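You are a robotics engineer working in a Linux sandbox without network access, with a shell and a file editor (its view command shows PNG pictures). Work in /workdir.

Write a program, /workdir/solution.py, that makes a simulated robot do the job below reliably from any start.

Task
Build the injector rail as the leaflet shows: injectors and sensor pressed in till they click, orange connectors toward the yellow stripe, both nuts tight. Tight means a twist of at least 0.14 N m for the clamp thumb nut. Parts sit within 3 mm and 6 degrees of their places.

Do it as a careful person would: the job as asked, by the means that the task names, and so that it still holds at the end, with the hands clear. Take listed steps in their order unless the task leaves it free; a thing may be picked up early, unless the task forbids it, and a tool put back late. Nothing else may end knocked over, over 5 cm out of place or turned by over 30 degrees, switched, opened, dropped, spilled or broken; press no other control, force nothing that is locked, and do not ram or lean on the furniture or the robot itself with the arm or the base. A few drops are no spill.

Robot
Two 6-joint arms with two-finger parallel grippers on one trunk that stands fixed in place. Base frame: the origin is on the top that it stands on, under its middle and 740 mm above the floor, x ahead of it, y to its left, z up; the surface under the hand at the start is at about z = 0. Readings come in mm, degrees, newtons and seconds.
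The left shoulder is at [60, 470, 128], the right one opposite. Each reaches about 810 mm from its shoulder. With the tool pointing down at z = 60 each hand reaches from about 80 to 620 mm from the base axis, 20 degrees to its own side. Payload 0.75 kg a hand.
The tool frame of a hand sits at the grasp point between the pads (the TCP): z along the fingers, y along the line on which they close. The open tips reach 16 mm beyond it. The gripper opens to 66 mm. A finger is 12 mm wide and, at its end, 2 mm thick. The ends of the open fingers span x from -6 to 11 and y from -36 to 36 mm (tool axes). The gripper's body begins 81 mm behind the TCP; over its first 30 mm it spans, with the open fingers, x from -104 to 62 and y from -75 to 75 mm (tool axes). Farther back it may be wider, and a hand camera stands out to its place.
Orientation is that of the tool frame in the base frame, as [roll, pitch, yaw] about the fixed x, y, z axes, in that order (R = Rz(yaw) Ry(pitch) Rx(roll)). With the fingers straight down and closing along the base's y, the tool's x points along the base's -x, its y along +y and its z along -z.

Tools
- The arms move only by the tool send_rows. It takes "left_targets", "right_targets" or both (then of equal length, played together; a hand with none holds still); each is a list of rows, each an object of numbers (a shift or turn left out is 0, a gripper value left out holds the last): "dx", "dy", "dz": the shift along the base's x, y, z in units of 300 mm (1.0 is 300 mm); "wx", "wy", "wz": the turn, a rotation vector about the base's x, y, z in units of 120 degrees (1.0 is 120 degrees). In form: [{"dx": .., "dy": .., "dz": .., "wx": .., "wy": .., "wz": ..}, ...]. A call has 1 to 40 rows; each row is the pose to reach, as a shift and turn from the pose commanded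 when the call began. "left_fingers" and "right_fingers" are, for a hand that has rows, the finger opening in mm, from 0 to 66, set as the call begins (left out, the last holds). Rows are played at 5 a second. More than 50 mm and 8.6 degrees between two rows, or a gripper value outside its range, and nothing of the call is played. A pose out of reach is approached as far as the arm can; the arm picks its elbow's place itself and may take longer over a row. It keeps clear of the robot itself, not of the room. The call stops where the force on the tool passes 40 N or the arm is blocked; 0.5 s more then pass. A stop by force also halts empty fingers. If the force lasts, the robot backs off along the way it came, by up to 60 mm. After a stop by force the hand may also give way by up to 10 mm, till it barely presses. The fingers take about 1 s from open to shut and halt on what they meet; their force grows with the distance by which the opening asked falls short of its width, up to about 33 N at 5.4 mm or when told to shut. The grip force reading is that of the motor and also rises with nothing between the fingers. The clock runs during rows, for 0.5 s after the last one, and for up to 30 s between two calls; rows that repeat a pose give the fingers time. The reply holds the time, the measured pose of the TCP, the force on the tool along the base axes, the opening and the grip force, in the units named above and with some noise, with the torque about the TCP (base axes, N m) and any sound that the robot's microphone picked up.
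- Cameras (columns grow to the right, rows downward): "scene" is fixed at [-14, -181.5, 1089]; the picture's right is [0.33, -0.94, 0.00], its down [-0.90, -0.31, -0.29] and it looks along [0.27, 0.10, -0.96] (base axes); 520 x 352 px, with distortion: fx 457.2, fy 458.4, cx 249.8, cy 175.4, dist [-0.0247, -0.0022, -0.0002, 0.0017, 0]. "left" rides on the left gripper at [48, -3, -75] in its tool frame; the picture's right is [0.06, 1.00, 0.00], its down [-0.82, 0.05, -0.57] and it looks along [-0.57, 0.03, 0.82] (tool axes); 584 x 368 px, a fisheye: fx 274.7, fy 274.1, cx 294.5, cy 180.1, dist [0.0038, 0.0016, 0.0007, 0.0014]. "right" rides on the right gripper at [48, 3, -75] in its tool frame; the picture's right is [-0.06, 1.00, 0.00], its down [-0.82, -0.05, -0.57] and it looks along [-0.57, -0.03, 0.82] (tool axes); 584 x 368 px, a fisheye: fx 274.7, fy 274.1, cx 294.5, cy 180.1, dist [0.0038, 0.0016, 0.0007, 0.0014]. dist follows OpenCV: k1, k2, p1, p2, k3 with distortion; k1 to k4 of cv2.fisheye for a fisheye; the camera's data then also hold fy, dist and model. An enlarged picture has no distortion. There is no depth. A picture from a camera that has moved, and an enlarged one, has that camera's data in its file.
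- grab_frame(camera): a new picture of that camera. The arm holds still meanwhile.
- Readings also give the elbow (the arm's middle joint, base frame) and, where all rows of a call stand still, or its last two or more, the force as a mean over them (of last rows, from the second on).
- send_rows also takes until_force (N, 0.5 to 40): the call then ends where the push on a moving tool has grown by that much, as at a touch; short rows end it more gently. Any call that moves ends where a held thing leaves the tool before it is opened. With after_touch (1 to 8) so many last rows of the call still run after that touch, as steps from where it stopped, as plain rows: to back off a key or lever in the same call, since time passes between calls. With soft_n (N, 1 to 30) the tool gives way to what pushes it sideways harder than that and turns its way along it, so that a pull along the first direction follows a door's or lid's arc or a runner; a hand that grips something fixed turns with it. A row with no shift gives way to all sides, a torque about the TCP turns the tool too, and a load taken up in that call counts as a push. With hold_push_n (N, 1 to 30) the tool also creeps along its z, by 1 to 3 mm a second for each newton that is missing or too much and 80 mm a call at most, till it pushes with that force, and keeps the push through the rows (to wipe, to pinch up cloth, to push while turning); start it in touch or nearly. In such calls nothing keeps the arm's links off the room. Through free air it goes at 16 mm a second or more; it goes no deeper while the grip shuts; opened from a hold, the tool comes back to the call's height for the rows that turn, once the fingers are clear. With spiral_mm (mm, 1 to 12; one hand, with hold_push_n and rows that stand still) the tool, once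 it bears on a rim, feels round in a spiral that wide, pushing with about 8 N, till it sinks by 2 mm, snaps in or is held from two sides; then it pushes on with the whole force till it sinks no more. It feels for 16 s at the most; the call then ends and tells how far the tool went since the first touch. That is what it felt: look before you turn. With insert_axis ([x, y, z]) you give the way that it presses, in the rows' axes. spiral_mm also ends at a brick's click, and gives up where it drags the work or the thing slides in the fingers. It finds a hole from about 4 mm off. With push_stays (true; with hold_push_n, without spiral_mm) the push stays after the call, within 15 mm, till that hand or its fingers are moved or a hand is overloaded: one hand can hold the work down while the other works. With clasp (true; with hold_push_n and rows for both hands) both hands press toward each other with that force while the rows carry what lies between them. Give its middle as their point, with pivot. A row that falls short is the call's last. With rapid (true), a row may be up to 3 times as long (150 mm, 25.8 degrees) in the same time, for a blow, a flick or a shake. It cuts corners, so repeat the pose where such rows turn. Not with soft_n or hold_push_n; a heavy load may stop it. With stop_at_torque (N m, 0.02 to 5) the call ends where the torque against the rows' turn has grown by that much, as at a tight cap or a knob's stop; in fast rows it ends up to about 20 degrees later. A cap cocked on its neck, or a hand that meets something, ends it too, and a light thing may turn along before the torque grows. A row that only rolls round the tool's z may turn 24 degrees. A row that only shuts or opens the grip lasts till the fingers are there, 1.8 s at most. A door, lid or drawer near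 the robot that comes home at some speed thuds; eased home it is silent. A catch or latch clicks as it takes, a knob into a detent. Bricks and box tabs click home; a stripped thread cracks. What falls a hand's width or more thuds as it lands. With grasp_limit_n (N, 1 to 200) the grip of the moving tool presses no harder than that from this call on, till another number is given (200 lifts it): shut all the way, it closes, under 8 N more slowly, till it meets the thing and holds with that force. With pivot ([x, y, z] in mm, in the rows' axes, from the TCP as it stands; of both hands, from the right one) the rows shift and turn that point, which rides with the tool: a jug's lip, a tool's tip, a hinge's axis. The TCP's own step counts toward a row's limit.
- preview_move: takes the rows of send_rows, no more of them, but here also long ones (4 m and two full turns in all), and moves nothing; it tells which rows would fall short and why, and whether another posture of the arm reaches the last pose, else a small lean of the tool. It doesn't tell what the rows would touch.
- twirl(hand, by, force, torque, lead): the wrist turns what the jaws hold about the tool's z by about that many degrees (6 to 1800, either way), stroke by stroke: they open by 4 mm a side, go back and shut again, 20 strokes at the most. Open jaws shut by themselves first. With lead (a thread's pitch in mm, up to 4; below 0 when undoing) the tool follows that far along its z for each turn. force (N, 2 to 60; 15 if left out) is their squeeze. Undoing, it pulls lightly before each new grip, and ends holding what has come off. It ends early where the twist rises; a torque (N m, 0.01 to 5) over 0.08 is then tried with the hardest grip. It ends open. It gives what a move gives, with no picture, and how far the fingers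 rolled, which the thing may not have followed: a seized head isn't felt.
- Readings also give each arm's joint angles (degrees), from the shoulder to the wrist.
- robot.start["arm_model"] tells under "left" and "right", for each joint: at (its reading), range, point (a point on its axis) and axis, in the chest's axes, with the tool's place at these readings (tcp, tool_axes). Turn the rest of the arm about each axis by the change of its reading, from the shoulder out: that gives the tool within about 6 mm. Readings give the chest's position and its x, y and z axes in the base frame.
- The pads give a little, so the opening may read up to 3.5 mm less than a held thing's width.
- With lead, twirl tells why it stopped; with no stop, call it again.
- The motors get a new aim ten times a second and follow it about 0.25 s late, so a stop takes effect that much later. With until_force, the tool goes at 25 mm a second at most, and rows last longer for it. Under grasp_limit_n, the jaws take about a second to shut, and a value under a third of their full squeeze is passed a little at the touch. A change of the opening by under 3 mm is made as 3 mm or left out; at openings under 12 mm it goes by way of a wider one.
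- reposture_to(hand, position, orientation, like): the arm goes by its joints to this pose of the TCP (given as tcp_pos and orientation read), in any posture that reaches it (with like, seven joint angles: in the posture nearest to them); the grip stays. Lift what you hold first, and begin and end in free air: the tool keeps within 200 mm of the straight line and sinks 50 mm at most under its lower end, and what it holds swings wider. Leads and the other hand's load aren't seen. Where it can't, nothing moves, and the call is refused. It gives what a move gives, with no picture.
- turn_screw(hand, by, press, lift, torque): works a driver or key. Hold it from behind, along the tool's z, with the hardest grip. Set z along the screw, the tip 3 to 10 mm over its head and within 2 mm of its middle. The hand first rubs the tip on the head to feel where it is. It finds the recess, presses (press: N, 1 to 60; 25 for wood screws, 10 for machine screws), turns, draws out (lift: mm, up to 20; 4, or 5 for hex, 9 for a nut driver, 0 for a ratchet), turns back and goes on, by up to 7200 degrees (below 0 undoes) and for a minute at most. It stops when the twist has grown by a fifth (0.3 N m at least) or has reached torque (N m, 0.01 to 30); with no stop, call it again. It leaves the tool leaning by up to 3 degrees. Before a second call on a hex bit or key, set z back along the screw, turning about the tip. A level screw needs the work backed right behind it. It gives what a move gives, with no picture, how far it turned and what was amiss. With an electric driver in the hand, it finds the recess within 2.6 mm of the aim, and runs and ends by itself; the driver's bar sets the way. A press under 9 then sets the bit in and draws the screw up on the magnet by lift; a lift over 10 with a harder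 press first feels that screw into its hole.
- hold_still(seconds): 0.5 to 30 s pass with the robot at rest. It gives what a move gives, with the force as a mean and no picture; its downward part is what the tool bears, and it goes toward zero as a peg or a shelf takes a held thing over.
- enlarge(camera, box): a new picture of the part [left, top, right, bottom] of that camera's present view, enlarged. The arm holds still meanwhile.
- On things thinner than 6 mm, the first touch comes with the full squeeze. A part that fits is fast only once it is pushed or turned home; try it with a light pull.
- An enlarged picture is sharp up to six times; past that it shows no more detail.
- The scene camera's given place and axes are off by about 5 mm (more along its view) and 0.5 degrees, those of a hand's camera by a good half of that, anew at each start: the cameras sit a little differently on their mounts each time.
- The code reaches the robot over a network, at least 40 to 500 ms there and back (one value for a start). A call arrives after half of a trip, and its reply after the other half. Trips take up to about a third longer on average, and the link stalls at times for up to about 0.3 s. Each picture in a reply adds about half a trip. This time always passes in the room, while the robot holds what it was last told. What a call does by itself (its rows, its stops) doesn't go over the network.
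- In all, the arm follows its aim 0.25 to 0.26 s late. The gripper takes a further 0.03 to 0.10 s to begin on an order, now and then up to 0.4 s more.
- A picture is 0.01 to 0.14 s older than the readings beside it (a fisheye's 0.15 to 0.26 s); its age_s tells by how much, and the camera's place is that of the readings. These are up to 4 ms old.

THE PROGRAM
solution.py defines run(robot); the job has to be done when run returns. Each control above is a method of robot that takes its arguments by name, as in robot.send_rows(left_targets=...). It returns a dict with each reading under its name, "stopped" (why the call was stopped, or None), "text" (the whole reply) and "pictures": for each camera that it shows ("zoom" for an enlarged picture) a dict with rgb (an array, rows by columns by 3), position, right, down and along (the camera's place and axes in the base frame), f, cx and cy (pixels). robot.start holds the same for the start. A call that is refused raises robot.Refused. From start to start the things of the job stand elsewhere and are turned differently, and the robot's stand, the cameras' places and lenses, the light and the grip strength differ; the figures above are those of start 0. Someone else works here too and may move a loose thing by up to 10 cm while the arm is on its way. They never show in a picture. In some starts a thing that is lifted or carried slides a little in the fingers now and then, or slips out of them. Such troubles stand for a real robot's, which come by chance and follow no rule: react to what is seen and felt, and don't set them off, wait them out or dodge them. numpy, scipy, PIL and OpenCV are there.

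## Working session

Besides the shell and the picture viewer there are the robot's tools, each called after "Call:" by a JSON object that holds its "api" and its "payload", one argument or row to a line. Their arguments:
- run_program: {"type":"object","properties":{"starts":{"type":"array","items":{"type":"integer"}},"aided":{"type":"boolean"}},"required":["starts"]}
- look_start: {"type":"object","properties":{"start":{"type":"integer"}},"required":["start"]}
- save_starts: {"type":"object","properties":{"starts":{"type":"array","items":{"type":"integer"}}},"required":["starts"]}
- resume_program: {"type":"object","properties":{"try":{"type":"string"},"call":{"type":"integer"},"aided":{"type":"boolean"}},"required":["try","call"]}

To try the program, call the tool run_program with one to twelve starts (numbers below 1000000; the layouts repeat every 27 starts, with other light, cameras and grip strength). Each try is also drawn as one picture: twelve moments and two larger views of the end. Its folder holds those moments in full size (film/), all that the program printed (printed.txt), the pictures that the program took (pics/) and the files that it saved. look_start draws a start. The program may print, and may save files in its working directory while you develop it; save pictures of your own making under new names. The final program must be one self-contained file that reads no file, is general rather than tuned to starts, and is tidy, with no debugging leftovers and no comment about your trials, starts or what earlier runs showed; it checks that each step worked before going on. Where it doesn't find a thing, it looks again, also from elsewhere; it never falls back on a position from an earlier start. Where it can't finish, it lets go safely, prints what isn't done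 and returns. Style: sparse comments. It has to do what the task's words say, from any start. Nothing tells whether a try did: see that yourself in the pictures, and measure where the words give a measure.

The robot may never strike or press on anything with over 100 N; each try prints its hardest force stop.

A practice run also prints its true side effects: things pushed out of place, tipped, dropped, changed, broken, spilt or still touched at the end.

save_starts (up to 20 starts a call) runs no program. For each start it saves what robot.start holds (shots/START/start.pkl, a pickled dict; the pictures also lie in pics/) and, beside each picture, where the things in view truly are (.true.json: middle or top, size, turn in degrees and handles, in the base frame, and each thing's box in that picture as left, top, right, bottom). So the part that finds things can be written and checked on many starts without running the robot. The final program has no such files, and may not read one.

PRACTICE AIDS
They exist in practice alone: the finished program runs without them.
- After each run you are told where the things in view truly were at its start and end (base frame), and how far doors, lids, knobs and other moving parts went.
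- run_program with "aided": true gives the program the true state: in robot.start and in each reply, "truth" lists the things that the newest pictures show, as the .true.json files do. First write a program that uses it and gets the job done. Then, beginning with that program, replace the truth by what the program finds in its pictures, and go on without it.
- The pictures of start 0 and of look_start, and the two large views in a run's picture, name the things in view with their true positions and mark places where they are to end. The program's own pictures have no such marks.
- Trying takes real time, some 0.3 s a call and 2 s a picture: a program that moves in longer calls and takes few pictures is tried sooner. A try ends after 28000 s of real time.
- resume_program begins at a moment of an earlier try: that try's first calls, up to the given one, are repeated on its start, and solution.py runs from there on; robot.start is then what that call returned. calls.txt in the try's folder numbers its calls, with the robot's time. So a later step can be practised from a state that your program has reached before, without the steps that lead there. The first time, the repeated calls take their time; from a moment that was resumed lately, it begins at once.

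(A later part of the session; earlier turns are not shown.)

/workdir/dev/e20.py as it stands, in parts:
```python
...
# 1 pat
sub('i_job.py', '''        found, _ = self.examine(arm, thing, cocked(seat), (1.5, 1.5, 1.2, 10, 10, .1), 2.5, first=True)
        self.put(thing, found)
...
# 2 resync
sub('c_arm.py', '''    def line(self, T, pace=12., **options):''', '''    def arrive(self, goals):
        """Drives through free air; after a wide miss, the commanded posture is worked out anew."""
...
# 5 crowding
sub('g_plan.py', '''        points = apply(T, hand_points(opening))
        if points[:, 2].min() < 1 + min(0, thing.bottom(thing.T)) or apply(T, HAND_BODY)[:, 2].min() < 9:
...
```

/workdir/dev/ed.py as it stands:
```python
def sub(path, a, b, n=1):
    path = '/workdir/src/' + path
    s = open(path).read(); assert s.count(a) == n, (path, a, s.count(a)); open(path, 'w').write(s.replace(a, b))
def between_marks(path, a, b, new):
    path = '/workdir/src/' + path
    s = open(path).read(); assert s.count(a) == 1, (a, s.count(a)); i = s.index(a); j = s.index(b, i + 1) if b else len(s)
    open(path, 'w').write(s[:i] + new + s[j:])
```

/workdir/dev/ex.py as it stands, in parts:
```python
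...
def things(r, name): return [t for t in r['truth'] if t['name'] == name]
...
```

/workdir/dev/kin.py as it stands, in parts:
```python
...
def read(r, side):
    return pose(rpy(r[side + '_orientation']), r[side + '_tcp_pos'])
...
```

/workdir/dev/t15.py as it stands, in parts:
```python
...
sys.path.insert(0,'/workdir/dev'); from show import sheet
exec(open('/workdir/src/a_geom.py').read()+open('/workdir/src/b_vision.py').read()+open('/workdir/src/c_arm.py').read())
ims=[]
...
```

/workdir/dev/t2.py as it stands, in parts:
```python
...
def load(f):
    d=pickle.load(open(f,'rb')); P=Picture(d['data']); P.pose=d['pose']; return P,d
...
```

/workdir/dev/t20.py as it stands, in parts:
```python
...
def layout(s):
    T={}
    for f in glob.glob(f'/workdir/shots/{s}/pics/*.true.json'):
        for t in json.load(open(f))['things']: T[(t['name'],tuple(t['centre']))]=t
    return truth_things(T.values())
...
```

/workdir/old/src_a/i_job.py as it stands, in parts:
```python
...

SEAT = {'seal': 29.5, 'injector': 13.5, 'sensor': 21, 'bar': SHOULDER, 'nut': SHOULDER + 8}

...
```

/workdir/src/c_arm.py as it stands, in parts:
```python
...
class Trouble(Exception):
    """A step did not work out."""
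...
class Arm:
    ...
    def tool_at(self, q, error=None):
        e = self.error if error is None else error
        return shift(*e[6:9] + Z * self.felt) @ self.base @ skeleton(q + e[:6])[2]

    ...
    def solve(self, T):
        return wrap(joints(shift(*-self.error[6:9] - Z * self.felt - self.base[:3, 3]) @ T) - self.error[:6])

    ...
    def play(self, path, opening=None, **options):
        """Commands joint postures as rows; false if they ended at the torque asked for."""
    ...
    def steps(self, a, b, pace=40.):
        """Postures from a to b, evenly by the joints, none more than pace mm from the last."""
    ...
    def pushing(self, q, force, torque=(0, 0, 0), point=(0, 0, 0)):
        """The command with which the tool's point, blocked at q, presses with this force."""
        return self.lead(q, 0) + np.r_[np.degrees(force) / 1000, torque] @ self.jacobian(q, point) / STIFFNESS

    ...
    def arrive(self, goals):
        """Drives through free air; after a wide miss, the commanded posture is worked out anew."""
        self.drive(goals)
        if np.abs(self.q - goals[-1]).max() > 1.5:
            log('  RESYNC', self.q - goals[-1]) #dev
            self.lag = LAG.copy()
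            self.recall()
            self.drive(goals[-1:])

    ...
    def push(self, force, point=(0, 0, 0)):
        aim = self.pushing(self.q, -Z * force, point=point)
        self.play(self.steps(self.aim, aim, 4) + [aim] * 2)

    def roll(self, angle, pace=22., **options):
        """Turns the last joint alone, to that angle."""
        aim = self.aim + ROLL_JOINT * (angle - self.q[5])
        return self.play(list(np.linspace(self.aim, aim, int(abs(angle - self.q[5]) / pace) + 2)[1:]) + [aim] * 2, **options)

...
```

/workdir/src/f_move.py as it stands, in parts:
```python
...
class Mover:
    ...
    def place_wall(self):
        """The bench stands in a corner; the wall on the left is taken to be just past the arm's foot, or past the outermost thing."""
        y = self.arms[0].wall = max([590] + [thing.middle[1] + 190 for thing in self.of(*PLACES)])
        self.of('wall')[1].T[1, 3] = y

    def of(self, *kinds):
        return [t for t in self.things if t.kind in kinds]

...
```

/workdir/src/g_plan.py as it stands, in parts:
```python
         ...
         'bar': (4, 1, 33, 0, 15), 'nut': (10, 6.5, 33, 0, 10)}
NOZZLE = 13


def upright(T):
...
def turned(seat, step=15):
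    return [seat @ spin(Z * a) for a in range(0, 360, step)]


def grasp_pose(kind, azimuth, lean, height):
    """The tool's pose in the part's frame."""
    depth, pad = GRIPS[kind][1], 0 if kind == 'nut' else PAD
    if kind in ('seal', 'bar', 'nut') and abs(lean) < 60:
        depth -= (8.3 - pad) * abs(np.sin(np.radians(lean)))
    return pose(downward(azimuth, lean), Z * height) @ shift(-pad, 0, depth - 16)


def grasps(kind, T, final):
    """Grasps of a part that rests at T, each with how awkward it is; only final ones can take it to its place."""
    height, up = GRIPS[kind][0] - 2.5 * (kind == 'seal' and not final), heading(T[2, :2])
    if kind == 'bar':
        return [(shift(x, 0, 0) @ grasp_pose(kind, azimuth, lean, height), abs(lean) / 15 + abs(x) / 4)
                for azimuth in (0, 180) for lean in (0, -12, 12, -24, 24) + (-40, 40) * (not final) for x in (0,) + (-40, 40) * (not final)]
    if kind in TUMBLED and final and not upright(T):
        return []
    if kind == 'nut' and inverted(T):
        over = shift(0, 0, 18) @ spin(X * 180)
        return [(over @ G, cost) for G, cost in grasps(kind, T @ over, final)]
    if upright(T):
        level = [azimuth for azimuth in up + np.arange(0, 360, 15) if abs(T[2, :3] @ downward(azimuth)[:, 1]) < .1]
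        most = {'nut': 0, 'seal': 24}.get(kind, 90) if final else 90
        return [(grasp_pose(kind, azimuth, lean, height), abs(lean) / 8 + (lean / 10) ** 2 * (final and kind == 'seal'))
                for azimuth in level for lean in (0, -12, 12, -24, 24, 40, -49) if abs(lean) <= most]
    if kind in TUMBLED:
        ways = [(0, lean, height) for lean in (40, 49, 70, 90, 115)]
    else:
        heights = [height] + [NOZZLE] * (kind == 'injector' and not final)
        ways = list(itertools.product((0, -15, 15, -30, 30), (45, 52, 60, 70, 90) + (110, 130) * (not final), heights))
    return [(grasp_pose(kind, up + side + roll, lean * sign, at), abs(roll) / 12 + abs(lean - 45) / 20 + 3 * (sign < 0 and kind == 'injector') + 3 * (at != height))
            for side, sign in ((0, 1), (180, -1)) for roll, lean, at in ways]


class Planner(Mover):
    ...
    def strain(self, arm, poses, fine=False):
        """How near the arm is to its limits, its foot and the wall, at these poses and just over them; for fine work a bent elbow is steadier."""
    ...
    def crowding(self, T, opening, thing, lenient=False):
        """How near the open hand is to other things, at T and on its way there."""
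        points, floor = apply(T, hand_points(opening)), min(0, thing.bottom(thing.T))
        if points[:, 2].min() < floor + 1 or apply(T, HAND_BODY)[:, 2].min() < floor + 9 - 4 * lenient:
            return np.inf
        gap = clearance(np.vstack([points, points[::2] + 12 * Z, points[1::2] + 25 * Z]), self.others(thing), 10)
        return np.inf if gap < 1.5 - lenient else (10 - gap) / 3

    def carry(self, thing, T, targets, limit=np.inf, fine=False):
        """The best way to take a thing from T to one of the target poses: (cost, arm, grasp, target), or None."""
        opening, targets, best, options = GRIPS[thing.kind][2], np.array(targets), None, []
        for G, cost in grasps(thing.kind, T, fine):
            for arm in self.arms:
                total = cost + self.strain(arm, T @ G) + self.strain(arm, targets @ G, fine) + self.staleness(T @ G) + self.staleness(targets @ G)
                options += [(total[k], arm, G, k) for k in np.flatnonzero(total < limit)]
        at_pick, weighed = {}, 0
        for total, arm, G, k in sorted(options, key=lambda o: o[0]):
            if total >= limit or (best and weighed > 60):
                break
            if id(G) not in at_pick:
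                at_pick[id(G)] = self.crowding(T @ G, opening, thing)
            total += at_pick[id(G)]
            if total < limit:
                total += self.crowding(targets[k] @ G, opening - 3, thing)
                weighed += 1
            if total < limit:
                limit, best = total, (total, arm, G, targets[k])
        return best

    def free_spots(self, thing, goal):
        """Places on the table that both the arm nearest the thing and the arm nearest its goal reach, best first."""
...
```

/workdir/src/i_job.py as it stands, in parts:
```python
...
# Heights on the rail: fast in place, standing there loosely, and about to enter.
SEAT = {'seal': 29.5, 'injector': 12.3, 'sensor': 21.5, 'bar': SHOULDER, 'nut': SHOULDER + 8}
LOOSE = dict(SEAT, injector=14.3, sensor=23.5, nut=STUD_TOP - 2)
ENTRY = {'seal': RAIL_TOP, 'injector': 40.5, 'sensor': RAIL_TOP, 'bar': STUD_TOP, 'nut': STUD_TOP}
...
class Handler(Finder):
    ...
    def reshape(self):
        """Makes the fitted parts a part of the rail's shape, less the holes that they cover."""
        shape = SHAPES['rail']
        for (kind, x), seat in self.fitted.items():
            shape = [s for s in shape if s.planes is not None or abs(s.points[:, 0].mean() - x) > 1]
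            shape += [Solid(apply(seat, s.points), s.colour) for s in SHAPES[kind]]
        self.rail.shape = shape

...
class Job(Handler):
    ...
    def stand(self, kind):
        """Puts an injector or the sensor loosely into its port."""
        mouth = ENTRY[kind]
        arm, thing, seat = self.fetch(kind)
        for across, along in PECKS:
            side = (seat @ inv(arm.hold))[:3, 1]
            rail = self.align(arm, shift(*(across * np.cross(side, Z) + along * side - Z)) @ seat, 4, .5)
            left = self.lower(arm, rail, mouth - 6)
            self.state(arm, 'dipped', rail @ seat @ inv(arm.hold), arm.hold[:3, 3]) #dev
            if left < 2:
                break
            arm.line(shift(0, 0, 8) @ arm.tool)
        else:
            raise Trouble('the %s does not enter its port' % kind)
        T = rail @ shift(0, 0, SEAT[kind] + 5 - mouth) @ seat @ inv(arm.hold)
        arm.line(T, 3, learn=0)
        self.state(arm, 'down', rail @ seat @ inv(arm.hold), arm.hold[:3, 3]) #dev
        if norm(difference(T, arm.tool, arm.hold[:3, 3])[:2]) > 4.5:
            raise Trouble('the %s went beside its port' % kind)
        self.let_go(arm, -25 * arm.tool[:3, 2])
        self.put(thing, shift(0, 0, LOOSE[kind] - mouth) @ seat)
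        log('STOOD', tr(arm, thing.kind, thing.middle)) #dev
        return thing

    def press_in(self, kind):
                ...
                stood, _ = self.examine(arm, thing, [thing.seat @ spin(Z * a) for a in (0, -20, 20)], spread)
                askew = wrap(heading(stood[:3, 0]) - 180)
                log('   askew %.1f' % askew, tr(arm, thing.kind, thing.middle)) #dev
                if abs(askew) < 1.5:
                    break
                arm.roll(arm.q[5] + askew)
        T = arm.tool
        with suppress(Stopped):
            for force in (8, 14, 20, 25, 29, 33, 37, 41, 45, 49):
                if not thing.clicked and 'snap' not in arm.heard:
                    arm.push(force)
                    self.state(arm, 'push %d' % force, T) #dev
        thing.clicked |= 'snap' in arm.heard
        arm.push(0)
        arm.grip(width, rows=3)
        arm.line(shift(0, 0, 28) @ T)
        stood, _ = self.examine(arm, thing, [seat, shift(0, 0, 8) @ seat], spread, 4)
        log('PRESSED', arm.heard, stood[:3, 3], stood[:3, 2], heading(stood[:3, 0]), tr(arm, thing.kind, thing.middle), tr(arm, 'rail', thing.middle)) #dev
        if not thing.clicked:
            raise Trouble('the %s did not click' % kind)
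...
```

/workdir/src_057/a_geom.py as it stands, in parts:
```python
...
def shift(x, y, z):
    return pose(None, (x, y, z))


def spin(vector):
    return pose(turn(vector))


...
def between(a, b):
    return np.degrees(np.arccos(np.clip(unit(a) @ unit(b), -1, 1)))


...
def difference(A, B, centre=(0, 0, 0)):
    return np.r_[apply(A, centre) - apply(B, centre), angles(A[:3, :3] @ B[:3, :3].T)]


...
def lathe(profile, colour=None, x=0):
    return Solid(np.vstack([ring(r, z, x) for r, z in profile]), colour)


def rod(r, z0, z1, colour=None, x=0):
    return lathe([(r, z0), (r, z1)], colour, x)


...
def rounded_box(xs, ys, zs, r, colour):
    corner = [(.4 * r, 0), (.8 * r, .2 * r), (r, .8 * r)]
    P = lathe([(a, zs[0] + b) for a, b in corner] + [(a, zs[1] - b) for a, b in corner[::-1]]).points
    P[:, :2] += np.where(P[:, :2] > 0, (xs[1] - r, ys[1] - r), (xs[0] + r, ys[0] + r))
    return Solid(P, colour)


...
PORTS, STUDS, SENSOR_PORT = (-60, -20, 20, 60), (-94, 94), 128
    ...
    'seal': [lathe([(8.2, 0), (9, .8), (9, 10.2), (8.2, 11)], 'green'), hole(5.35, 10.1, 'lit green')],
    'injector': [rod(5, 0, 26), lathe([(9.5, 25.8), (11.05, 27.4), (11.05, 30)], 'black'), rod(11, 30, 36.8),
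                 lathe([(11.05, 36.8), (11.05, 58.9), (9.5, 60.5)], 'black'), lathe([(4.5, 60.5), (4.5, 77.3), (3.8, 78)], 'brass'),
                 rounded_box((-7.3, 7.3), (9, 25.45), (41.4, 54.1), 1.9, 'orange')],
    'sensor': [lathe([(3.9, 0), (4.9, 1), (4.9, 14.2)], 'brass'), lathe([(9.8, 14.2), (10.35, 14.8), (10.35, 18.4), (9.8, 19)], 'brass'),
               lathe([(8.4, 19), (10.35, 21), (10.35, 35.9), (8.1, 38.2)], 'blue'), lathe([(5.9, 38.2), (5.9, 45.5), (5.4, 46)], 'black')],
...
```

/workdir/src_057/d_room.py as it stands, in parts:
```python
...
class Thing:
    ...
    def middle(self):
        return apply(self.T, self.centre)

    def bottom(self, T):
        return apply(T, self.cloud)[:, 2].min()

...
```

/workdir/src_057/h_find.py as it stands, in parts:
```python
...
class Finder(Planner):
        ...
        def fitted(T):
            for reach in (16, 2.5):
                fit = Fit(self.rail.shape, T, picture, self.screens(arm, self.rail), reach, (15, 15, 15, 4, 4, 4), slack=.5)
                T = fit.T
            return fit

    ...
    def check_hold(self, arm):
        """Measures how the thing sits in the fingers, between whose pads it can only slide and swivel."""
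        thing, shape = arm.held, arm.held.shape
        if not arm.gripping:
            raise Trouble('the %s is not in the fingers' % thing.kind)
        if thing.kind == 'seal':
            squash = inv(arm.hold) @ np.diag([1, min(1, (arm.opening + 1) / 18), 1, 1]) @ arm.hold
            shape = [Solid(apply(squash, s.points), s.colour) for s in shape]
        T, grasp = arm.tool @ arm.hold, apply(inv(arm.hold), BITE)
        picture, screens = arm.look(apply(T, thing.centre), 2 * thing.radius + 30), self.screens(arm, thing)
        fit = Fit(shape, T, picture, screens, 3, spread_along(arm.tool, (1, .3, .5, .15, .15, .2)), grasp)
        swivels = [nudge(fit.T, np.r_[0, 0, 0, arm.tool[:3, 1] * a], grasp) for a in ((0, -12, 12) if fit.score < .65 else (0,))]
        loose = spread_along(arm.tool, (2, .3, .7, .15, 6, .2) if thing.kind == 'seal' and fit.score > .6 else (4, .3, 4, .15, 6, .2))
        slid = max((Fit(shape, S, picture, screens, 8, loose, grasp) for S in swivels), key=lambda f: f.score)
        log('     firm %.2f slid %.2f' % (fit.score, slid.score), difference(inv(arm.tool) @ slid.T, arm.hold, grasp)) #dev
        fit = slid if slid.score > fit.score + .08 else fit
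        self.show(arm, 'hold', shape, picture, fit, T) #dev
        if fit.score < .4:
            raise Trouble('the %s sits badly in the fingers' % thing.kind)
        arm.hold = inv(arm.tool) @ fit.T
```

```bash
cd /workdir/dev; cat > e21.py <<'E'
from ed import *
between_marks('a_geom.py', "    'injector': [rod(5, 0, 26)", "    'sensor': [lathe", """    'injector': [rod(4.9, 0, 26), lathe([(9.3, 25.8), (11.15, 27.6), (11.15, 36.8)]), lathe([(10.9, 36.8), (10.9, 58.9), (9.3, 60.5)], 'black'),
                 lathe([(4.45, 60.5), (4.45, 77), (3.45, 78)], 'brass'), rounded_box((-7.2, 7.2), (9, 25), (41.1, 54.5), 1.9, 'orange')],
""")
sub('i_job.py', "'injector': 12.3,", "'injector': 13.5,")
sub('i_job.py', "injector=14.3,", "injector=15.5,")
sub('i_job.py', "SEAT[kind] + 5 - mouth", "LOOSE[kind] + 2.5 - mouth")
sub('g_plan.py', "abs(lean - 45) / 20", "abs(lean - 56) / 20")
sub('g_plan.py', """                total += self.crowding(targets[k] @ G, opening - 3, thing)
""", """                total += self.crowding(sunk @ targets[k] @ G, opening - 3, thing)
""")
sub('g_plan.py', """        at_pick, weighed = {}, 0
""", """        at_pick, weighed, sunk = {}, 0, shift(0, 0, -SINK.get(thing.kind, 0) * fine)
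""")
sub('g_plan.py', """NOZZLE = 13
""", """NOZZLE = 13
SINK = {'injector': 22, 'sensor': 8}  # how far the hand goes on down once the part has entered its port
""")
sub('c_arm.py', "if np.abs(self.q - goals[-1]).max() > 1.5:", "if norm(difference(self.tool, self.tool_at(goals[-1]))[:3]) > 7 and self.q[2] > 40:")
sub('c_arm.py', """    def roll(self, angle""", """    def stroke(self, force):
        \"\"\"Presses down with this force for a moment.\"\"\"
        rest, aim = self.aim, self.pushing(self.q, -Z * force)
        self.play(self.steps(rest, aim, 9) + [aim] * 3 + self.steps(aim, rest, 18))

    def roll(self, angle""")
sub('i_job.py', """            for force in (8, 14, 20, 25, 29, 33, 37, 41, 45, 49):
                if not thing.clicked and 'snap' not in arm.heard:
                    arm.push(force)
""", """            for force in (32, 38, 44, 50):
                if not thing.clicked and 'snap' not in arm.heard:
                    arm.stroke(force)
""")
sub('h_find.py', """        arm.hold = inv(arm.tool) @ fit.T
""", """        arm.hold = inv(arm.tool) @ fit.T
        if thing.kind == 'injector' and between(arm.hold[:3, 2], (inv(arm.taken_at) @ thing.T)[:3, 2]) > 7:
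            raise Trouble('the injector has swivelled in the fingers')
""")
E
python3 e21.py; cat t20.py; time python3 t20.py "[0,1,2,3,4,5,6,7,8,9,10,11,12,13]" 0 > /tmp/p1.txt 2>&1 &
cd /workdir/dev; time python3 t20.py "[14,15,16,17,18,19,20,21,22,23,24,25,26]" 0 > /tmp/p2.txt 2>&1; wait; cat /tmp/p1.txt /tmp/p2.txt | cut -c1-220
```

```text
from lib import *
import sys
src=open('devkit.py').read(); exec(src[src.index('def truth_things'):src.index('NAMES =')])
def layout(s):
    T={}
    for f in glob.glob(f'/workdir/shots/{s}/pics/*.true.json'):
        for t in json.load(open(f))['things']: T[(t['name'],tuple(t['centre']))]=t
    return truth_things(T.values())
def simulate(s, seed):
    rng=np.random.default_rng(seed*100+s)
    J=Job(types.SimpleNamespace(start=pickle.load(open(f'/workdir/shots/{s}/start.pkl','rb'))))
    J.things+=layout(s); J.rail=J.of('rail')[0]; J.place_wall(); out=[]
    if seed:
        for t in J.of(*PLACES):
            if rng.random()<.4:
                for _ in range(30):
                    a=rng.uniform(0,6.3); old=t.T; t.T=shift(*rng.uniform(60,100)*np.array([np.cos(a),np.sin(a),0]))@old
                    if clearance(apply(t.T,t.cloud),J.others(t),30)>8 and min(norm(t.middle[:2]-a.base[:2,3]) for a in J.arms)<600: break
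                    t.T=old
    for kind,h,step in (('seal',34,15),('injector',40.5,15),('sensor',34,15),('bar',90,180),('nut',90,15)):
        while J.of(kind) and J.vacant(kind):
            x=J.vacant(kind)[0]; t0=time.process_time(); targets=J.rail.T@np.array(turned(shift(x,0,h),step)); tag=kind[0].upper() if kind!='seal' else 's'
            before=[t.middle for t in J.of(kind)]
            try:
                for n in range(4):
                    thing,(cost,arm,G,target),relay=J.choose(kind,targets)
                    tag+='%s%.0f'%(arm.side[0],cost)
                    try:
                        arm.opening=GRIPS[kind][2]; arm.q=arm.solve(pose(downward(),(270,470*arm.sign,260)))
                        J.route(arm,arm.solve(shift(0,0,25)@thing.T@G)); arm.q=arm.solve(shift(0,0,25)@thing.T@G)
                        arm.held,arm.hold=thing,inv(G); arm.opening=15; J.route(arm,arm.solve(shift(0,0,20)@target@G))
                    except Trouble as e: tag+='!ROUTE'
                    arm.held=None
                    thing.T=target
                    if not relay: break
                else: tag+='!LOOP'
                J.mount(thing,shift(x,0,SEAT[kind])@spin(Z*180))
            except Trouble as e:
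                tag+='!FAIL%s'%np.array(before).round().tolist(); J.last_seen={}
            dt=time.process_time()-t0
            out.append(tag+('(%.0fs)'%dt if dt>8 else ''))
    print(s,seed,' '.join(out),flush=True)
for s in eval(sys.argv[1]): simulate(s,int(sys.argv[2]))
Still running in the background as job /tmp/bash_jobs.1000/68b5226d0ee3 (pid 10999).
```

```bash
cat /tmp/p1.txt /tmp/p2.txt | cut -c1-220
```

```text
0 0 sr2 sr2 sr5 sl0r2(28s) Ir0 Ir0 Il1 Il1 Sr0 Br0 Nr0 Nr0
1 0 sl2 sr2 sr2 sl0r2(27s) Il0 Il1 Il3 Ir2r0(27s) Sr0 Br0 Nr0l0 Nr0
2 0 sr2 sr3 sr5 sl0r2(22s) Ir1 Ir4 Il0r0(12s) Il0r0 Sr0 Br0 Nr0 Nr0
3 0 sl2 sl2 sl2 sl4l2(8s) Il0 Ir0 Il1 Il4 Sr0 Br2 Nr0l0 Nr0
4 0 sl2 sl2 sl2 sl2 Il0 Il1 Il1 Il4r0(41s) Sr1 Br2 Nr0 Nr0l0
5 0 sr2 sl5 sl5 sl5 Il0 Il0 Il0 Il1 Sr3r0(16s) Br0 Nr0 Nr0
6 0 sr2 sr2 sr2 sr2 Ir1 Il5 Il1 Il4 Sr0 Br0 Nr0 Nr0
7 0 sl2 sl2 sl2 sl5 Il0 Il0 Il1 Il2 Sr0 Br2 Nl0 Nr0
8 0 sr2 sl2 sl2 sl2 Il0 Il0 Il3 Il5 Sr3 Br0 Nr0 Nl0
9 0 sr2 sr2 sr2 sr2 Il1 Il2 Il1r0(12s) Il2r0(15s) Sr0 Br0 Nr0 Nr0
10 0 sr2 sr2 sr5 sl0r2(21s) Ir0 Ir4 Il0r0 Il2r0(9s) Sr0 Br0 Nr0 Nr0
11 0 sl2 sr2 sr5 Il0 Il0 Il1 Il2 Sr2 Br0 Nr0 Nr0
12 0 sl2 sr2 sr2 sl0r2(17s) Il1 Il3 Il5 Il4r0(26s) Sr1 Br0 Nr0 Nr0
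13 0 sr2 sr4 sl0r2(24s) sl0r2(24s) Il1 Il1 Ir3 Il2l0(15s) Sr0 Br1 Nr0 Nr0
14 0 sr5 sl0r2(15s) sl0r2(21s) sl5 Il1 Ir1 Il2 Ir3 Sr2r0(43s) Br0 Nr0 Nr0
15 0 sl2 sr2 sl5 sl0r2(26s) Il0 Il0 Ir2 Il3 Sr0 Br0 Nr3l0 Nr0
16 0 sl2 sr2 sr5 sl7r2 Il0 Il0 Ir0 Il2 Sr0 Br2 Nr0l0 Nr0
17 0 sr2 sr2 sr2 sl0r2(19s) Il4 Il2 Il1 Il2 Sr1 Br0 Nr0 Nr0
18 0 sr3 sr5 sl0r2(25s) sl0r2(24s) Il0 Ir0 Il2 Il3 Sr0(9s) Br0 Nr0 Nr1
19 0 sr2 sr2 sr2 sl0r2(24s) Il0 Il1 Ir2 Ir2 Sr1 Br0 Nr3 Nr0
20 0 sl2 sr2 sr4 sl0r2(25s) Il1 Ir1 Il5 Ir4r0(35s) Sr5r0(28s) Br0 Nl1 Nr0
21 0 sr2 sr2 sl2 sl5 Il0 Il1 Il3 Il4l0(23s) Sl2l0(32s) Br1 Nr0 Nl2l0
22 0 sr2 sr2 sr2 sl0r2(15s) Ir0 Il1 Il3 Il2r0(11s) Sr0 Br0 Nr0 Nr0
23 0 sl2 sl2 sl2 sl5 Il0 Il5 Il7l0(75s) I!FAIL[[235.0, 410.0, 11.0]](48s) Sr0 Br2 Nr0l0 Nr0
24 0 sl2 sl4 sl0r2(11s) sl0r2(9s) Il0 Il0 Il1 Ir2 Sr0 Br0 Nr0l0 Nr0
25 0 sl2 sr2 sl0r2(12s) sl0r2(10s) Il0 Ir1 Il2 Il3 Sr0 Br0 Nr0l0 Nr2r0
26 0 sr3 sr5 sl0r2(10s) sl0r2(8s) Ir0 Il0 Il2 Il5 Sr3 Br0 Nr13 Nr0
```

```bash
cd /workdir/dev; cat > t35.py <<'E'
import sys; sys.argv=['', '[]', '0']
exec(open('t20.py').read())
s=23
J=Job(types.SimpleNamespace(start=pickle.load(open(f'/workdir/shots/{s}/start.pkl','rb'))))
J.things+=layout(s); J.rail=J.of('rail')[0]; J.place_wall()
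inj=J.of('injector'); 
for t in J.of('seal'): J.things.remove(t)
for x in PORTS: J.fitted['seal',x]=shift(x,0,29.5)
thing=inj[0]
for t in inj[1:]: J.things.remove(t)
for done in ([], [-60,-20,20]):
  for x in done: J.fitted['injector',x]=shift(x,0,13.5)@spin(Z*180)
  J.reshape()
  for x in ([60] if done else PORTS):
    for sink in (0,12,22):
      rows=[]
      for arm in J.arms:
        for lean in (45,52,60,70,90,-45,-60):
          for az in range(0,360,15):
            T=J.rail.T@shift(x,0,40.5)@grasp_pose('injector',az,lean,71.5)
            c=J.strain(arm,T,True)
            if c<np.inf: c+=J.crowding(shift(0,0,-sink)@T,24,thing)
            if c<np.inf: rows.append((round(float(c),1),arm.side[0],lean,az))
      print(done,x,sink,len(rows),sorted(rows)[:7])
E
python3 t35.py
```

```text
[] -60 0 154 [(0.0, 'l', -60, 0), (0.0, 'l', -60, 15), (0.0, 'l', -60, 30), (0.0, 'l', -60, 45), (0.0, 'l', -60, 105), (0.0, 'l', -60, 120), (0.0, 'l', -60, 135)]
[] -60 12 148 [(0.0, 'l', -60, 0), (0.0, 'l', -60, 15), (0.0, 'l', -60, 30), (0.0, 'l', -60, 105), (0.0, 'l', -60, 120), (0.0, 'l', -60, 135), (0.0, 'l', -60, 150)]
[] -60 22 134 [(0.0, 'l', -60, 0), (0.0, 'l', -60, 105), (0.0, 'l', -60, 120), (0.0, 'l', -60, 135), (0.0, 'l', -60, 150), (0.0, 'l', -60, 165), (0.0, 'l', -60, 180)]
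[] -20 0 159 [(0.0, 'l', -60, 0), (0.0, 'l', -60, 15), (0.0, 'l', -60, 30), (0.0, 'l', -60, 45), (0.0, 'l', -60, 105), (0.0, 'l', -60, 120), (0.0, 'l', -60, 135)]
[] -20 12 155 [(0.0, 'l', -60, 0), (0.0, 'l', -60, 15), (0.0, 'l', -60, 30), (0.0, 'l', -60, 45), (0.0, 'l', -60, 105), (0.0, 'l', -60, 120), (0.0, 'l', -60, 135)]
[] -20 22 147 [(0.0, 'l', -60, 45), (0.0, 'l', -60, 105), (0.0, 'l', -60, 120), (0.0, 'l', -60, 135), (0.0, 'l', -60, 150), (0.0, 'l', -45, 0), (0.0, 'l', -45, 15)]
[] 20 0 152 [(0.0, 'l', -60, 0), (0.0, 'l', -60, 15), (0.0, 'l', -60, 30), (0.0, 'l', -60, 105), (0.0, 'l', -60, 120), (0.0, 'l', -60, 330), (0.0, 'l', -60, 345)]
[] 20 12 147 [(0.0, 'l', -60, 15), (0.0, 'l', -60, 30), (0.0, 'l', -60, 105), (0.0, 'l', -60, 120), (0.0, 'l', -60, 330), (0.0, 'l', -60, 345), (0.0, 'l', -45, 0)]
[] 20 22 144 [(0.0, 'l', -60, 15), (0.0, 'l', -60, 30), (0.0, 'l', -60, 105), (0.0, 'l', -60, 120), (0.0, 'l', -60, 330), (0.0, 'l', -60, 345), (0.0, 'l', -45, 0)]
[] 60 0 138 [(0.0, 'l', -60, 0), (0.0, 'l', -60, 15), (0.0, 'l', -60, 30), (0.0, 'l', -60, 105), (0.0, 'l', -60, 120), (0.0, 'l', -60, 330), (0.0, 'l', -60, 345)]
[] 60 12 135 [(0.0, 'l', -60, 0), (0.0, 'l', -60, 15), (0.0, 'l', -60, 30), (0.0, 'l', -60, 105), (0.0, 'l', -60, 330), (0.0, 'l', -60, 345), (0.0, 'l', -45, 0)]
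[] 60 22 131 [(0.0, 'l', -60, 0), (0.0, 'l', -60, 15), (0.0, 'l', -60, 30), (0.0, 'l', -60, 105), (0.0, 'l', -60, 330), (0.0, 'l', -60, 345), (0.0, 'l', -45, 0)]
[-60, -20, 20] 60 0 136 [(0.0, 'l', -60, 0), (0.0, 'l', -60, 15), (0.0, 'l', -60, 30), (0.0, 'l', -60, 105), (0.0, 'l', -60, 120), (0.0, 'l', -60, 330), (0.0, 'l', -60, 345)]
[-60, -20, 20] 60 12 131 [(0.0, 'l', -60, 15), (0.0, 'l', -60, 30), (0.0, 'l', -60, 105), (0.0, 'l', -60, 330), (0.0, 'l', -60, 345), (0.0, 'l', -45, 0), (0.0, 'l', -45, 15)]
[-60, -20, 20] 60 22 112 [(0.0, 'l', -60, 105), (0.0, 'l', -45, 0), (0.0, 'l', -45, 15), (0.0, 'l', -45, 105), (0.0, 'l', -45, 345), (0.0, 'l', 45, 285), (0.0, 'l', 52, 285)]
```

```bash
cd /workdir/dev; cat > t36.py <<'E'
import sys; sys.argv=['', '[]', '0']
exec(open('t20.py').read())
s=23
J=Job(types.SimpleNamespace(start=pickle.load(open(f'/workdir/shots/{s}/start.pkl','rb'))))
J.things+=layout(s); J.rail=J.of('rail')[0]; J.place_wall()
print([(t.kind,t.middle) for t in J.things if norm(t.middle[:2]-(235,410))<250])
for t in J.of('seal'): J.things.remove(t)
for x in PORTS: J.fitted['seal',x]=shift(x,0,29.5)
thing=min(J.of('injector'),key=lambda t:norm(t.middle[:2]-(235,410))); print(thing.T, thing.bottom(thing.T))
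for t in J.of('injector'):
    if t is not thing: J.things.remove(t)
for x in (-60,-20,20): J.fitted['injector',x]=shift(x,0,13.5)@spin(Z*180)
J.reshape()
for G,c in grasps('injector',thing.T,False):
    for arm in J.arms:
        st=J.strain(arm,thing.T@G)
        if st<np.inf: print(arm.side,'%.1f %.1f %.1f'%(c,st,J.crowding(thing.T@G,27,thing)),G[:3,2],G[:3,3],arm.solve(thing.T@G))
targets=J.rail.T@np.array(turned(shift(60,0,40.5),15))
print(J.carry(thing,thing.T,targets,fine=True)); print(J.free_spots(thing,targets[0,:3,3]))
E
python3 t36.py
```

```text
[('foot', array([ 60., 470.,  85.])), ('seal', array([411. , 437. ,   5.5])), ('seal', array([124. , 240. ,   5.5])), ('seal', array([146. , 336. ,   5.5])), ('seal', array([424. , 345. ,   5.5])), ('injector', array([235.07, 410.  ,  11.01])), ('injector', array([ 29.04, 332.06,  11.01])), ('long block', array([286., 339.,  16.]))]
[[  0.17  -0.98   0.05 239.84]
 [ -0.01   0.05   1.   370.69]
 [ -0.98  -0.17   0.    12.22]
 [  0.     0.     0.     1.  ]] 1.2349307975823898
left 0.6 3.5 inf [ 0.7   0.12 -0.71] [-10.31  -1.82  77.3 ] [ 31.88   3.11 147.09 -39.56  65.63 153.41]
left 0.2 3.1 inf [ 0.78  0.14 -0.62] [-10.93  -1.93  75.98] [ 27.59  -2.29 148.53 -37.19  61.25 146.93]
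left 0.2 2.6 inf [ 0.85  0.15 -0.5 ] [-11.43  -2.02  74.39] [ 21.58  -7.81 149.85 -33.13  56.3  137.75]
left 0.7 2.5 inf [ 0.93  0.16 -0.34] [-11.75  -2.07  72.33] [ 12.4  -13.23 150.92 -25.23  50.67 122.97]
left 3.7 3.4 inf [ 0.93  0.16 -0.34] [-11.75  -2.07  13.83] [ -5.35 -14.56 152.16 -28.74  45.3  108.59]
left 1.7 0.2 inf [ 0.98  0.17 -0.  ] [-11.33  -2.    68.2 ] [ -9.65 -16.78 150.94   0.    45.83  83.35]
left 4.7 0.0 inf [ 0.98  0.17 -0.  ] [-11.33  -2.     9.7 ] [-26.42 -13.69 148.16   0.    45.53  66.58]
left 2.7 0.0 inf [0.93 0.16 0.34] [-9.53 -1.68 64.47] [-29.87  -9.85 148.2   22.41  53.16  47.78]
left 5.7 0.0 inf [0.93 0.16 0.34] [-9.53 -1.68  5.97] [-42.46  -4.26 141.99  18.42  56.7   38.42]
left 3.7 0.0 inf [0.75 0.13 0.64] [-6.59 -1.16 61.58] [-43.28   3.63 143.38  32.64  65.4   27.18]
left 6.7 0.0 inf [0.75 0.13 0.64] [-6.59 -1.16  3.08] [-52.33   9.19 134.78  26.37  70.57  23.98]
left 7.0 1.7 inf [ 0.94 -0.08  0.34] [-9.64  0.84  5.97] [-51.69  -9.27 149.57  31.99  50.44  15.66]
left 8.0 0.0 inf [ 0.76 -0.07  0.64] [-6.66  0.58  3.08] [-59.3    6.94 140.21  34.52  66.97   4.57]
left 1.8 0.0 inf [ 0.64  0.3  -0.71] [-9.48 -4.42 77.3 ] [ 26.9    8.51 140.44 -33.44  71.24 136.35]
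left 4.8 1.4 inf [ 0.64  0.3  -0.71] [-9.48 -4.42 18.8 ] [ 14.42   5.55 145.3  -42.77  65.9  132.32]
left 1.4 0.0 inf [ 0.71  0.33 -0.62] [-10.05  -4.69  75.98] [ 22.56   4.51 141.02 -30.25  68.09 130.4 ]
left 4.5 0.0 inf [ 0.71  0.33 -0.62] [-10.05  -4.69  17.48] [  9.52   1.83 144.93 -38.68  62.98 124.59]
left 1.4 0.0 inf [ 0.78  0.37 -0.5 ] [-10.52  -4.91  74.39] [ 16.97   0.62 141.49 -25.77  64.79 122.65]
left 4.5 0.0 inf [ 0.78  0.37 -0.5 ] [-10.52  -4.91  15.89] [  3.39  -1.43 144.19 -32.96  60.16 114.88]
left 1.9 0.0 inf [ 0.85  0.4  -0.34] [-10.82  -5.04  72.33] [  9.15  -3.01 141.78 -18.81  61.41 111.5 ]
left 5.0 0.0 inf [ 0.85  0.4  -0.34] [-10.82  -5.04  13.83] [ -4.84  -3.87 142.83 -24.39  57.85 101.67]
left 3.0 0.0 inf [ 0.91  0.42 -0.  ] [-10.42  -4.86  68.2 ] [ -8.14  -5.27 141.31  -1.55  58.92  85.83]
left 6.0 0.0 inf [ 0.91  0.42 -0.  ] [-10.42  -4.86   9.7 ] [-21.48  -3.25 138.92  -5.51  58.7   74.97]
left 4.0 0.0 inf [0.85 0.4  0.34] [-8.77 -4.09 64.47] [-24.65  -0.71 139.53  14.81  63.17  61.72]
left 7.0 0.0 inf [0.85 0.4  0.34] [-8.77 -4.09  5.97] [-35.82   3.42 134.02   9.8   66.11  54.  ]
left 5.0 0.0 inf [0.69 0.32 0.64] [-6.06 -2.83 61.58] [-37.7    9.09 136.75  25.97  71.62  44.07]
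left 8.0 0.0 inf [0.69 0.32 0.64] [-6.06 -2.83  3.08] [-46.57  13.84 128.79  19.77  76.59  40.4 ]
left 9.2 0.0 inf [ 0.72 -0.26  0.64] [-6.28  2.29  3.08] [-67.     7.97 144.58  43.08  66.44 -17.04]
left 3.0 0.0 inf [ 0.54  0.45 -0.71] [-8.02 -6.73 77.3 ] [ 23.3   15.35 133.88 -29.18  78.24 122.38]
left 6.0 0.0 inf [ 0.54  0.45 -0.71] [-8.02 -6.73 18.8 ] [ 12.1   13.   138.31 -38.04  73.45 118.8 ]
left 2.7 0.0 inf [ 0.6   0.51 -0.62] [-8.5  -7.13 75.98] [ 19.1   12.58 133.71 -25.76  76.32 117.57]
left 5.7 0.0 inf [ 0.6   0.51 -0.62] [-8.5  -7.13 17.48] [  7.68  10.54 137.24 -34.03  71.94 112.75]
left 2.7 0.0 inf [ 0.66  0.56 -0.5 ] [-8.89 -7.46 74.39] [ 13.96   9.97 133.47 -21.43  74.41 111.68]
left 5.7 0.0 inf [ 0.66  0.56 -0.5 ] [-8.89 -7.46 15.89] [  2.37   8.46 135.89 -28.99  70.67 105.62]
left 3.2 0.0 inf [ 0.72  0.6  -0.34] [-9.14 -7.67 72.33] [  7.14   7.62 133.11 -15.43  72.6  103.79]
left 6.2 0.0 inf [ 0.72  0.6  -0.34] [-9.14 -7.67 13.83] [ -4.53   7.   134.04 -22.17  69.92  96.55]
left 4.2 0.0 inf [ 0.77  0.64 -0.  ] [-8.81 -7.39 68.2 ] [ -7.25   6.24 132.21  -2.24  71.5   87.03]
left 7.2 0.0 inf [ 0.77  0.64 -0.  ] [-8.81 -7.39  9.7 ] [-18.41   7.68 130.07  -8.05  71.52  79.14]
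left 5.2 0.0 inf [0.72 0.6  0.34] [-7.41 -6.22 64.47] [-21.28   9.25 131.18  10.63  74.05  71.03]
left 8.2 0.0 inf [0.72 0.6  0.34] [-7.41 -6.22  5.97] [-31.22  12.43 126.12   4.67  76.77  64.68]
left 6.2 0.0 inf [0.59 0.49 0.64] [-5.12 -4.3  61.58] [-33.61  16.03 130.14  21.37  79.32  57.66]
left 9.2 0.0 inf [0.59 0.49 0.64] [-5.12 -4.3   3.08] [-42.1   20.06 122.64  14.99  84.15  54.02]
left 3.5 3.0 inf [ 0.7   0.12 -0.71] [-5.71 -1.01 81.97] [ 32.84   4.55 146.69 -39.19  65.12 -25.46]
left 3.2 3.5 inf [ 0.78  0.14 -0.62] [-6.92 -1.22 81.18] [ 28.77  -0.95 148.19 -36.83  60.84 -31.8 ]
left 3.2 2.5 inf [ 0.85  0.15 -0.5 ] [-8.18 -1.44 80.11] [ 23.03  -6.66 149.59 -32.8   56.03 -40.77]
left 3.7 2.4 inf [ 0.93  0.16 -0.34] [-9.53 -1.68 78.53] [ 14.17 -12.41 150.78 -25.03  50.56 -55.27]
left 6.7 4.4 inf [ 0.93  0.16 -0.34] [-9.53 -1.68 20.03] [ -3.43 -14.09 152.37 -28.75  45.32 -69.36]
left 4.7 0.2 inf [ 0.98  0.17 -0.  ] [-11.33  -2.    74.8 ] [ -7.63 -16.91 151.06   0.    45.85 -94.63]
left 7.7 0.0 inf [ 0.98  0.17 -0.  ] [-11.33  -2.    16.3 ] [ -24.68  -14.18  148.62    0.     45.56 -111.68]
left 5.7 0.0 inf [0.93 0.16 0.34] [-11.75  -2.07  70.67] [ -28.32  -10.81  148.55   22.67   53.34 -130.73]
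left 8.7 0.0 inf [0.93 0.16 0.34] [-11.75  -2.07  12.17] [ -41.3    -5.32  142.59   18.69   56.88 -140.52]
left 6.7 0.0 inf [0.75 0.13 0.64] [-10.76  -1.9   66.64] [ -42.36    2.28  143.87   33.01   65.84 -151.84]
left 9.7 0.0 inf [0.75 0.13 0.64] [-10.76  -1.9    8.14] [ -51.66    7.91  135.44   26.69   70.94 -155.35]
left 9.9 3.7 inf [ 0.94 -0.08  0.34] [-11.89   1.04  12.17] [ -50.63  -10.65  150.36   32.07   50.59 -163.18]
left 4.8 0.0 inf [ 0.64  0.3  -0.71] [-5.26 -2.45 81.97] [ 27.92   9.61 140.27 -32.88  70.75 -42.65]
left 7.8 1.7 inf [ 0.64  0.3  -0.71] [-5.26 -2.45 23.47] [ 15.6    6.61 145.36 -42.27  65.46 -46.4 ]
left 4.5 0.0 inf [ 0.71  0.33 -0.62] [-6.37 -2.97 81.18] [ 23.72   5.49 140.89 -29.69  67.69 -48.54]
left 7.5 0.6 inf [ 0.71  0.33 -0.62] [-6.37 -2.97 22.68] [ 10.82   2.71 145.05 -38.19  62.63 -54.09]
left 4.5 0.0 inf [ 0.78  0.37 -0.5 ] [-7.53 -3.51 80.11] [ 18.28   1.42 141.41 -25.22  64.49 -56.21]
left 7.5 0.0 inf [ 0.78  0.37 -0.5 ] [-7.53 -3.51 21.61] [  4.8   -0.8  144.39 -32.5   59.93 -63.78]
left 5.0 0.0 inf [ 0.85  0.4  -0.34] [-8.77 -4.09 78.53] [ 10.61  -2.47 141.75 -18.3   61.23 -67.28]
left 8.0 0.0 inf [ 0.85  0.4  -0.34] [-8.77 -4.09 20.03] [ -3.34  -3.57 143.11 -23.97  57.72 -76.99]
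left 6.0 0.0 inf [ 0.91  0.42 -0.  ] [-10.42  -4.86  74.8 ] [ -6.57  -5.36 141.4   -1.08  58.93 -92.9 ]
left 8.9 0.0 inf [ 0.91  0.42 -0.  ] [-10.42  -4.86  16.3 ] [ -20.05   -3.59  139.33   -5.09   58.73 -103.85]
left 7.0 0.0 inf [0.85 0.4  0.34] [-10.82  -5.04  70.67] [ -23.29   -1.36  139.74   15.34   63.37 -117.17]
left 9.9 0.0 inf [0.85 0.4  0.34] [-10.82  -5.04  12.17] [ -34.68    2.64  134.48   10.28   66.29 -125.11]
left 8.0 0.0 inf [0.69 0.32 0.64] [-9.91 -4.62 66.64] [ -36.7     8.06  137.03   26.52   72.04 -135.05]
left 10.9 0.0 inf [0.69 0.32 0.64] [-9.91 -4.62  8.14] [ -45.75   12.81  129.26   20.27   76.95 -138.92]
left 12.2 2.4 inf [ 0.72 -0.26  0.64] [-10.27   3.74   8.14] [-66.92   6.47 145.62  43.    66.75 163.33]
left 6.0 0.0 inf [ 0.54  0.45 -0.71] [-4.44 -3.73 81.97] [ 24.33  16.13 133.91 -28.47  77.78 -56.75]
left 9.1 0.0 inf [ 0.54  0.45 -0.71] [-4.44 -3.73 23.47] [ 13.19  13.73 138.56 -37.38  72.99 -60.15]
left 5.7 0.0 inf [ 0.6   0.51 -0.62] [-5.39 -4.52 81.18] [ 20.2   13.25 133.76 -25.05  75.93 -61.55]
left 8.7 0.0 inf [ 0.6   0.51 -0.62] [-5.39 -4.52 22.68] [  8.83  11.11 137.53 -33.37  71.56 -66.22]
left 5.7 0.0 inf [ 0.66  0.56 -0.5 ] [-6.37 -5.34 80.11] [ 15.14  10.5  133.53 -20.72  74.11 -67.42]
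left 8.7 0.0 inf [ 0.66  0.56 -0.5 ] [-6.37 -5.34 21.61] [  3.57   8.86 136.2  -28.34  70.39 -73.37]
left 6.2 0.0 inf [ 0.72  0.6  -0.34] [-7.41 -6.22 78.53] [  8.39   7.96 133.18 -14.74  72.4  -75.3 ]
left 9.2 0.0 inf [ 0.72  0.6  -0.34] [-7.41 -6.22 20.03] [ -3.28   7.17 134.38 -21.53  69.74 -82.48]
left 7.2 0.0 inf [ 0.77  0.64 -0.  ] [-8.81 -7.39 74.8 ] [ -5.95   6.18 132.29  -1.55  71.5  -92.06]
left 10.2 0.0 inf [ 0.77  0.64 -0.  ] [-8.81 -7.39 16.3 ] [-17.19   7.44 130.43  -7.43  71.51 -99.99]
left 8.2 0.0 inf [0.72 0.6  0.34] [-9.14 -7.67 70.67] [ -20.07    8.82  131.27   11.32   74.24 -108.12]
left 11.2 0.0 inf [0.72 0.6  0.34] [-9.14 -7.67 12.17] [ -30.14   11.87  126.46    5.3    76.93 -114.57]
left 9.2 0.0 inf [0.59 0.49 0.64] [-8.37 -7.03 66.64] [ -32.6    15.3   130.23   22.07   79.71 -121.56]
left 12.2 0.0 inf [0.59 0.49 0.64] [-8.37 -7.03  8.14] [ -41.21   19.29  122.92   15.63   84.47 -125.33]
None
[(420, 325), (445, 400), (145, 200), (420, 250), (495, 350), (495, 275), (445, 175), (120, 125), (370, 200), (395, 125)]
```

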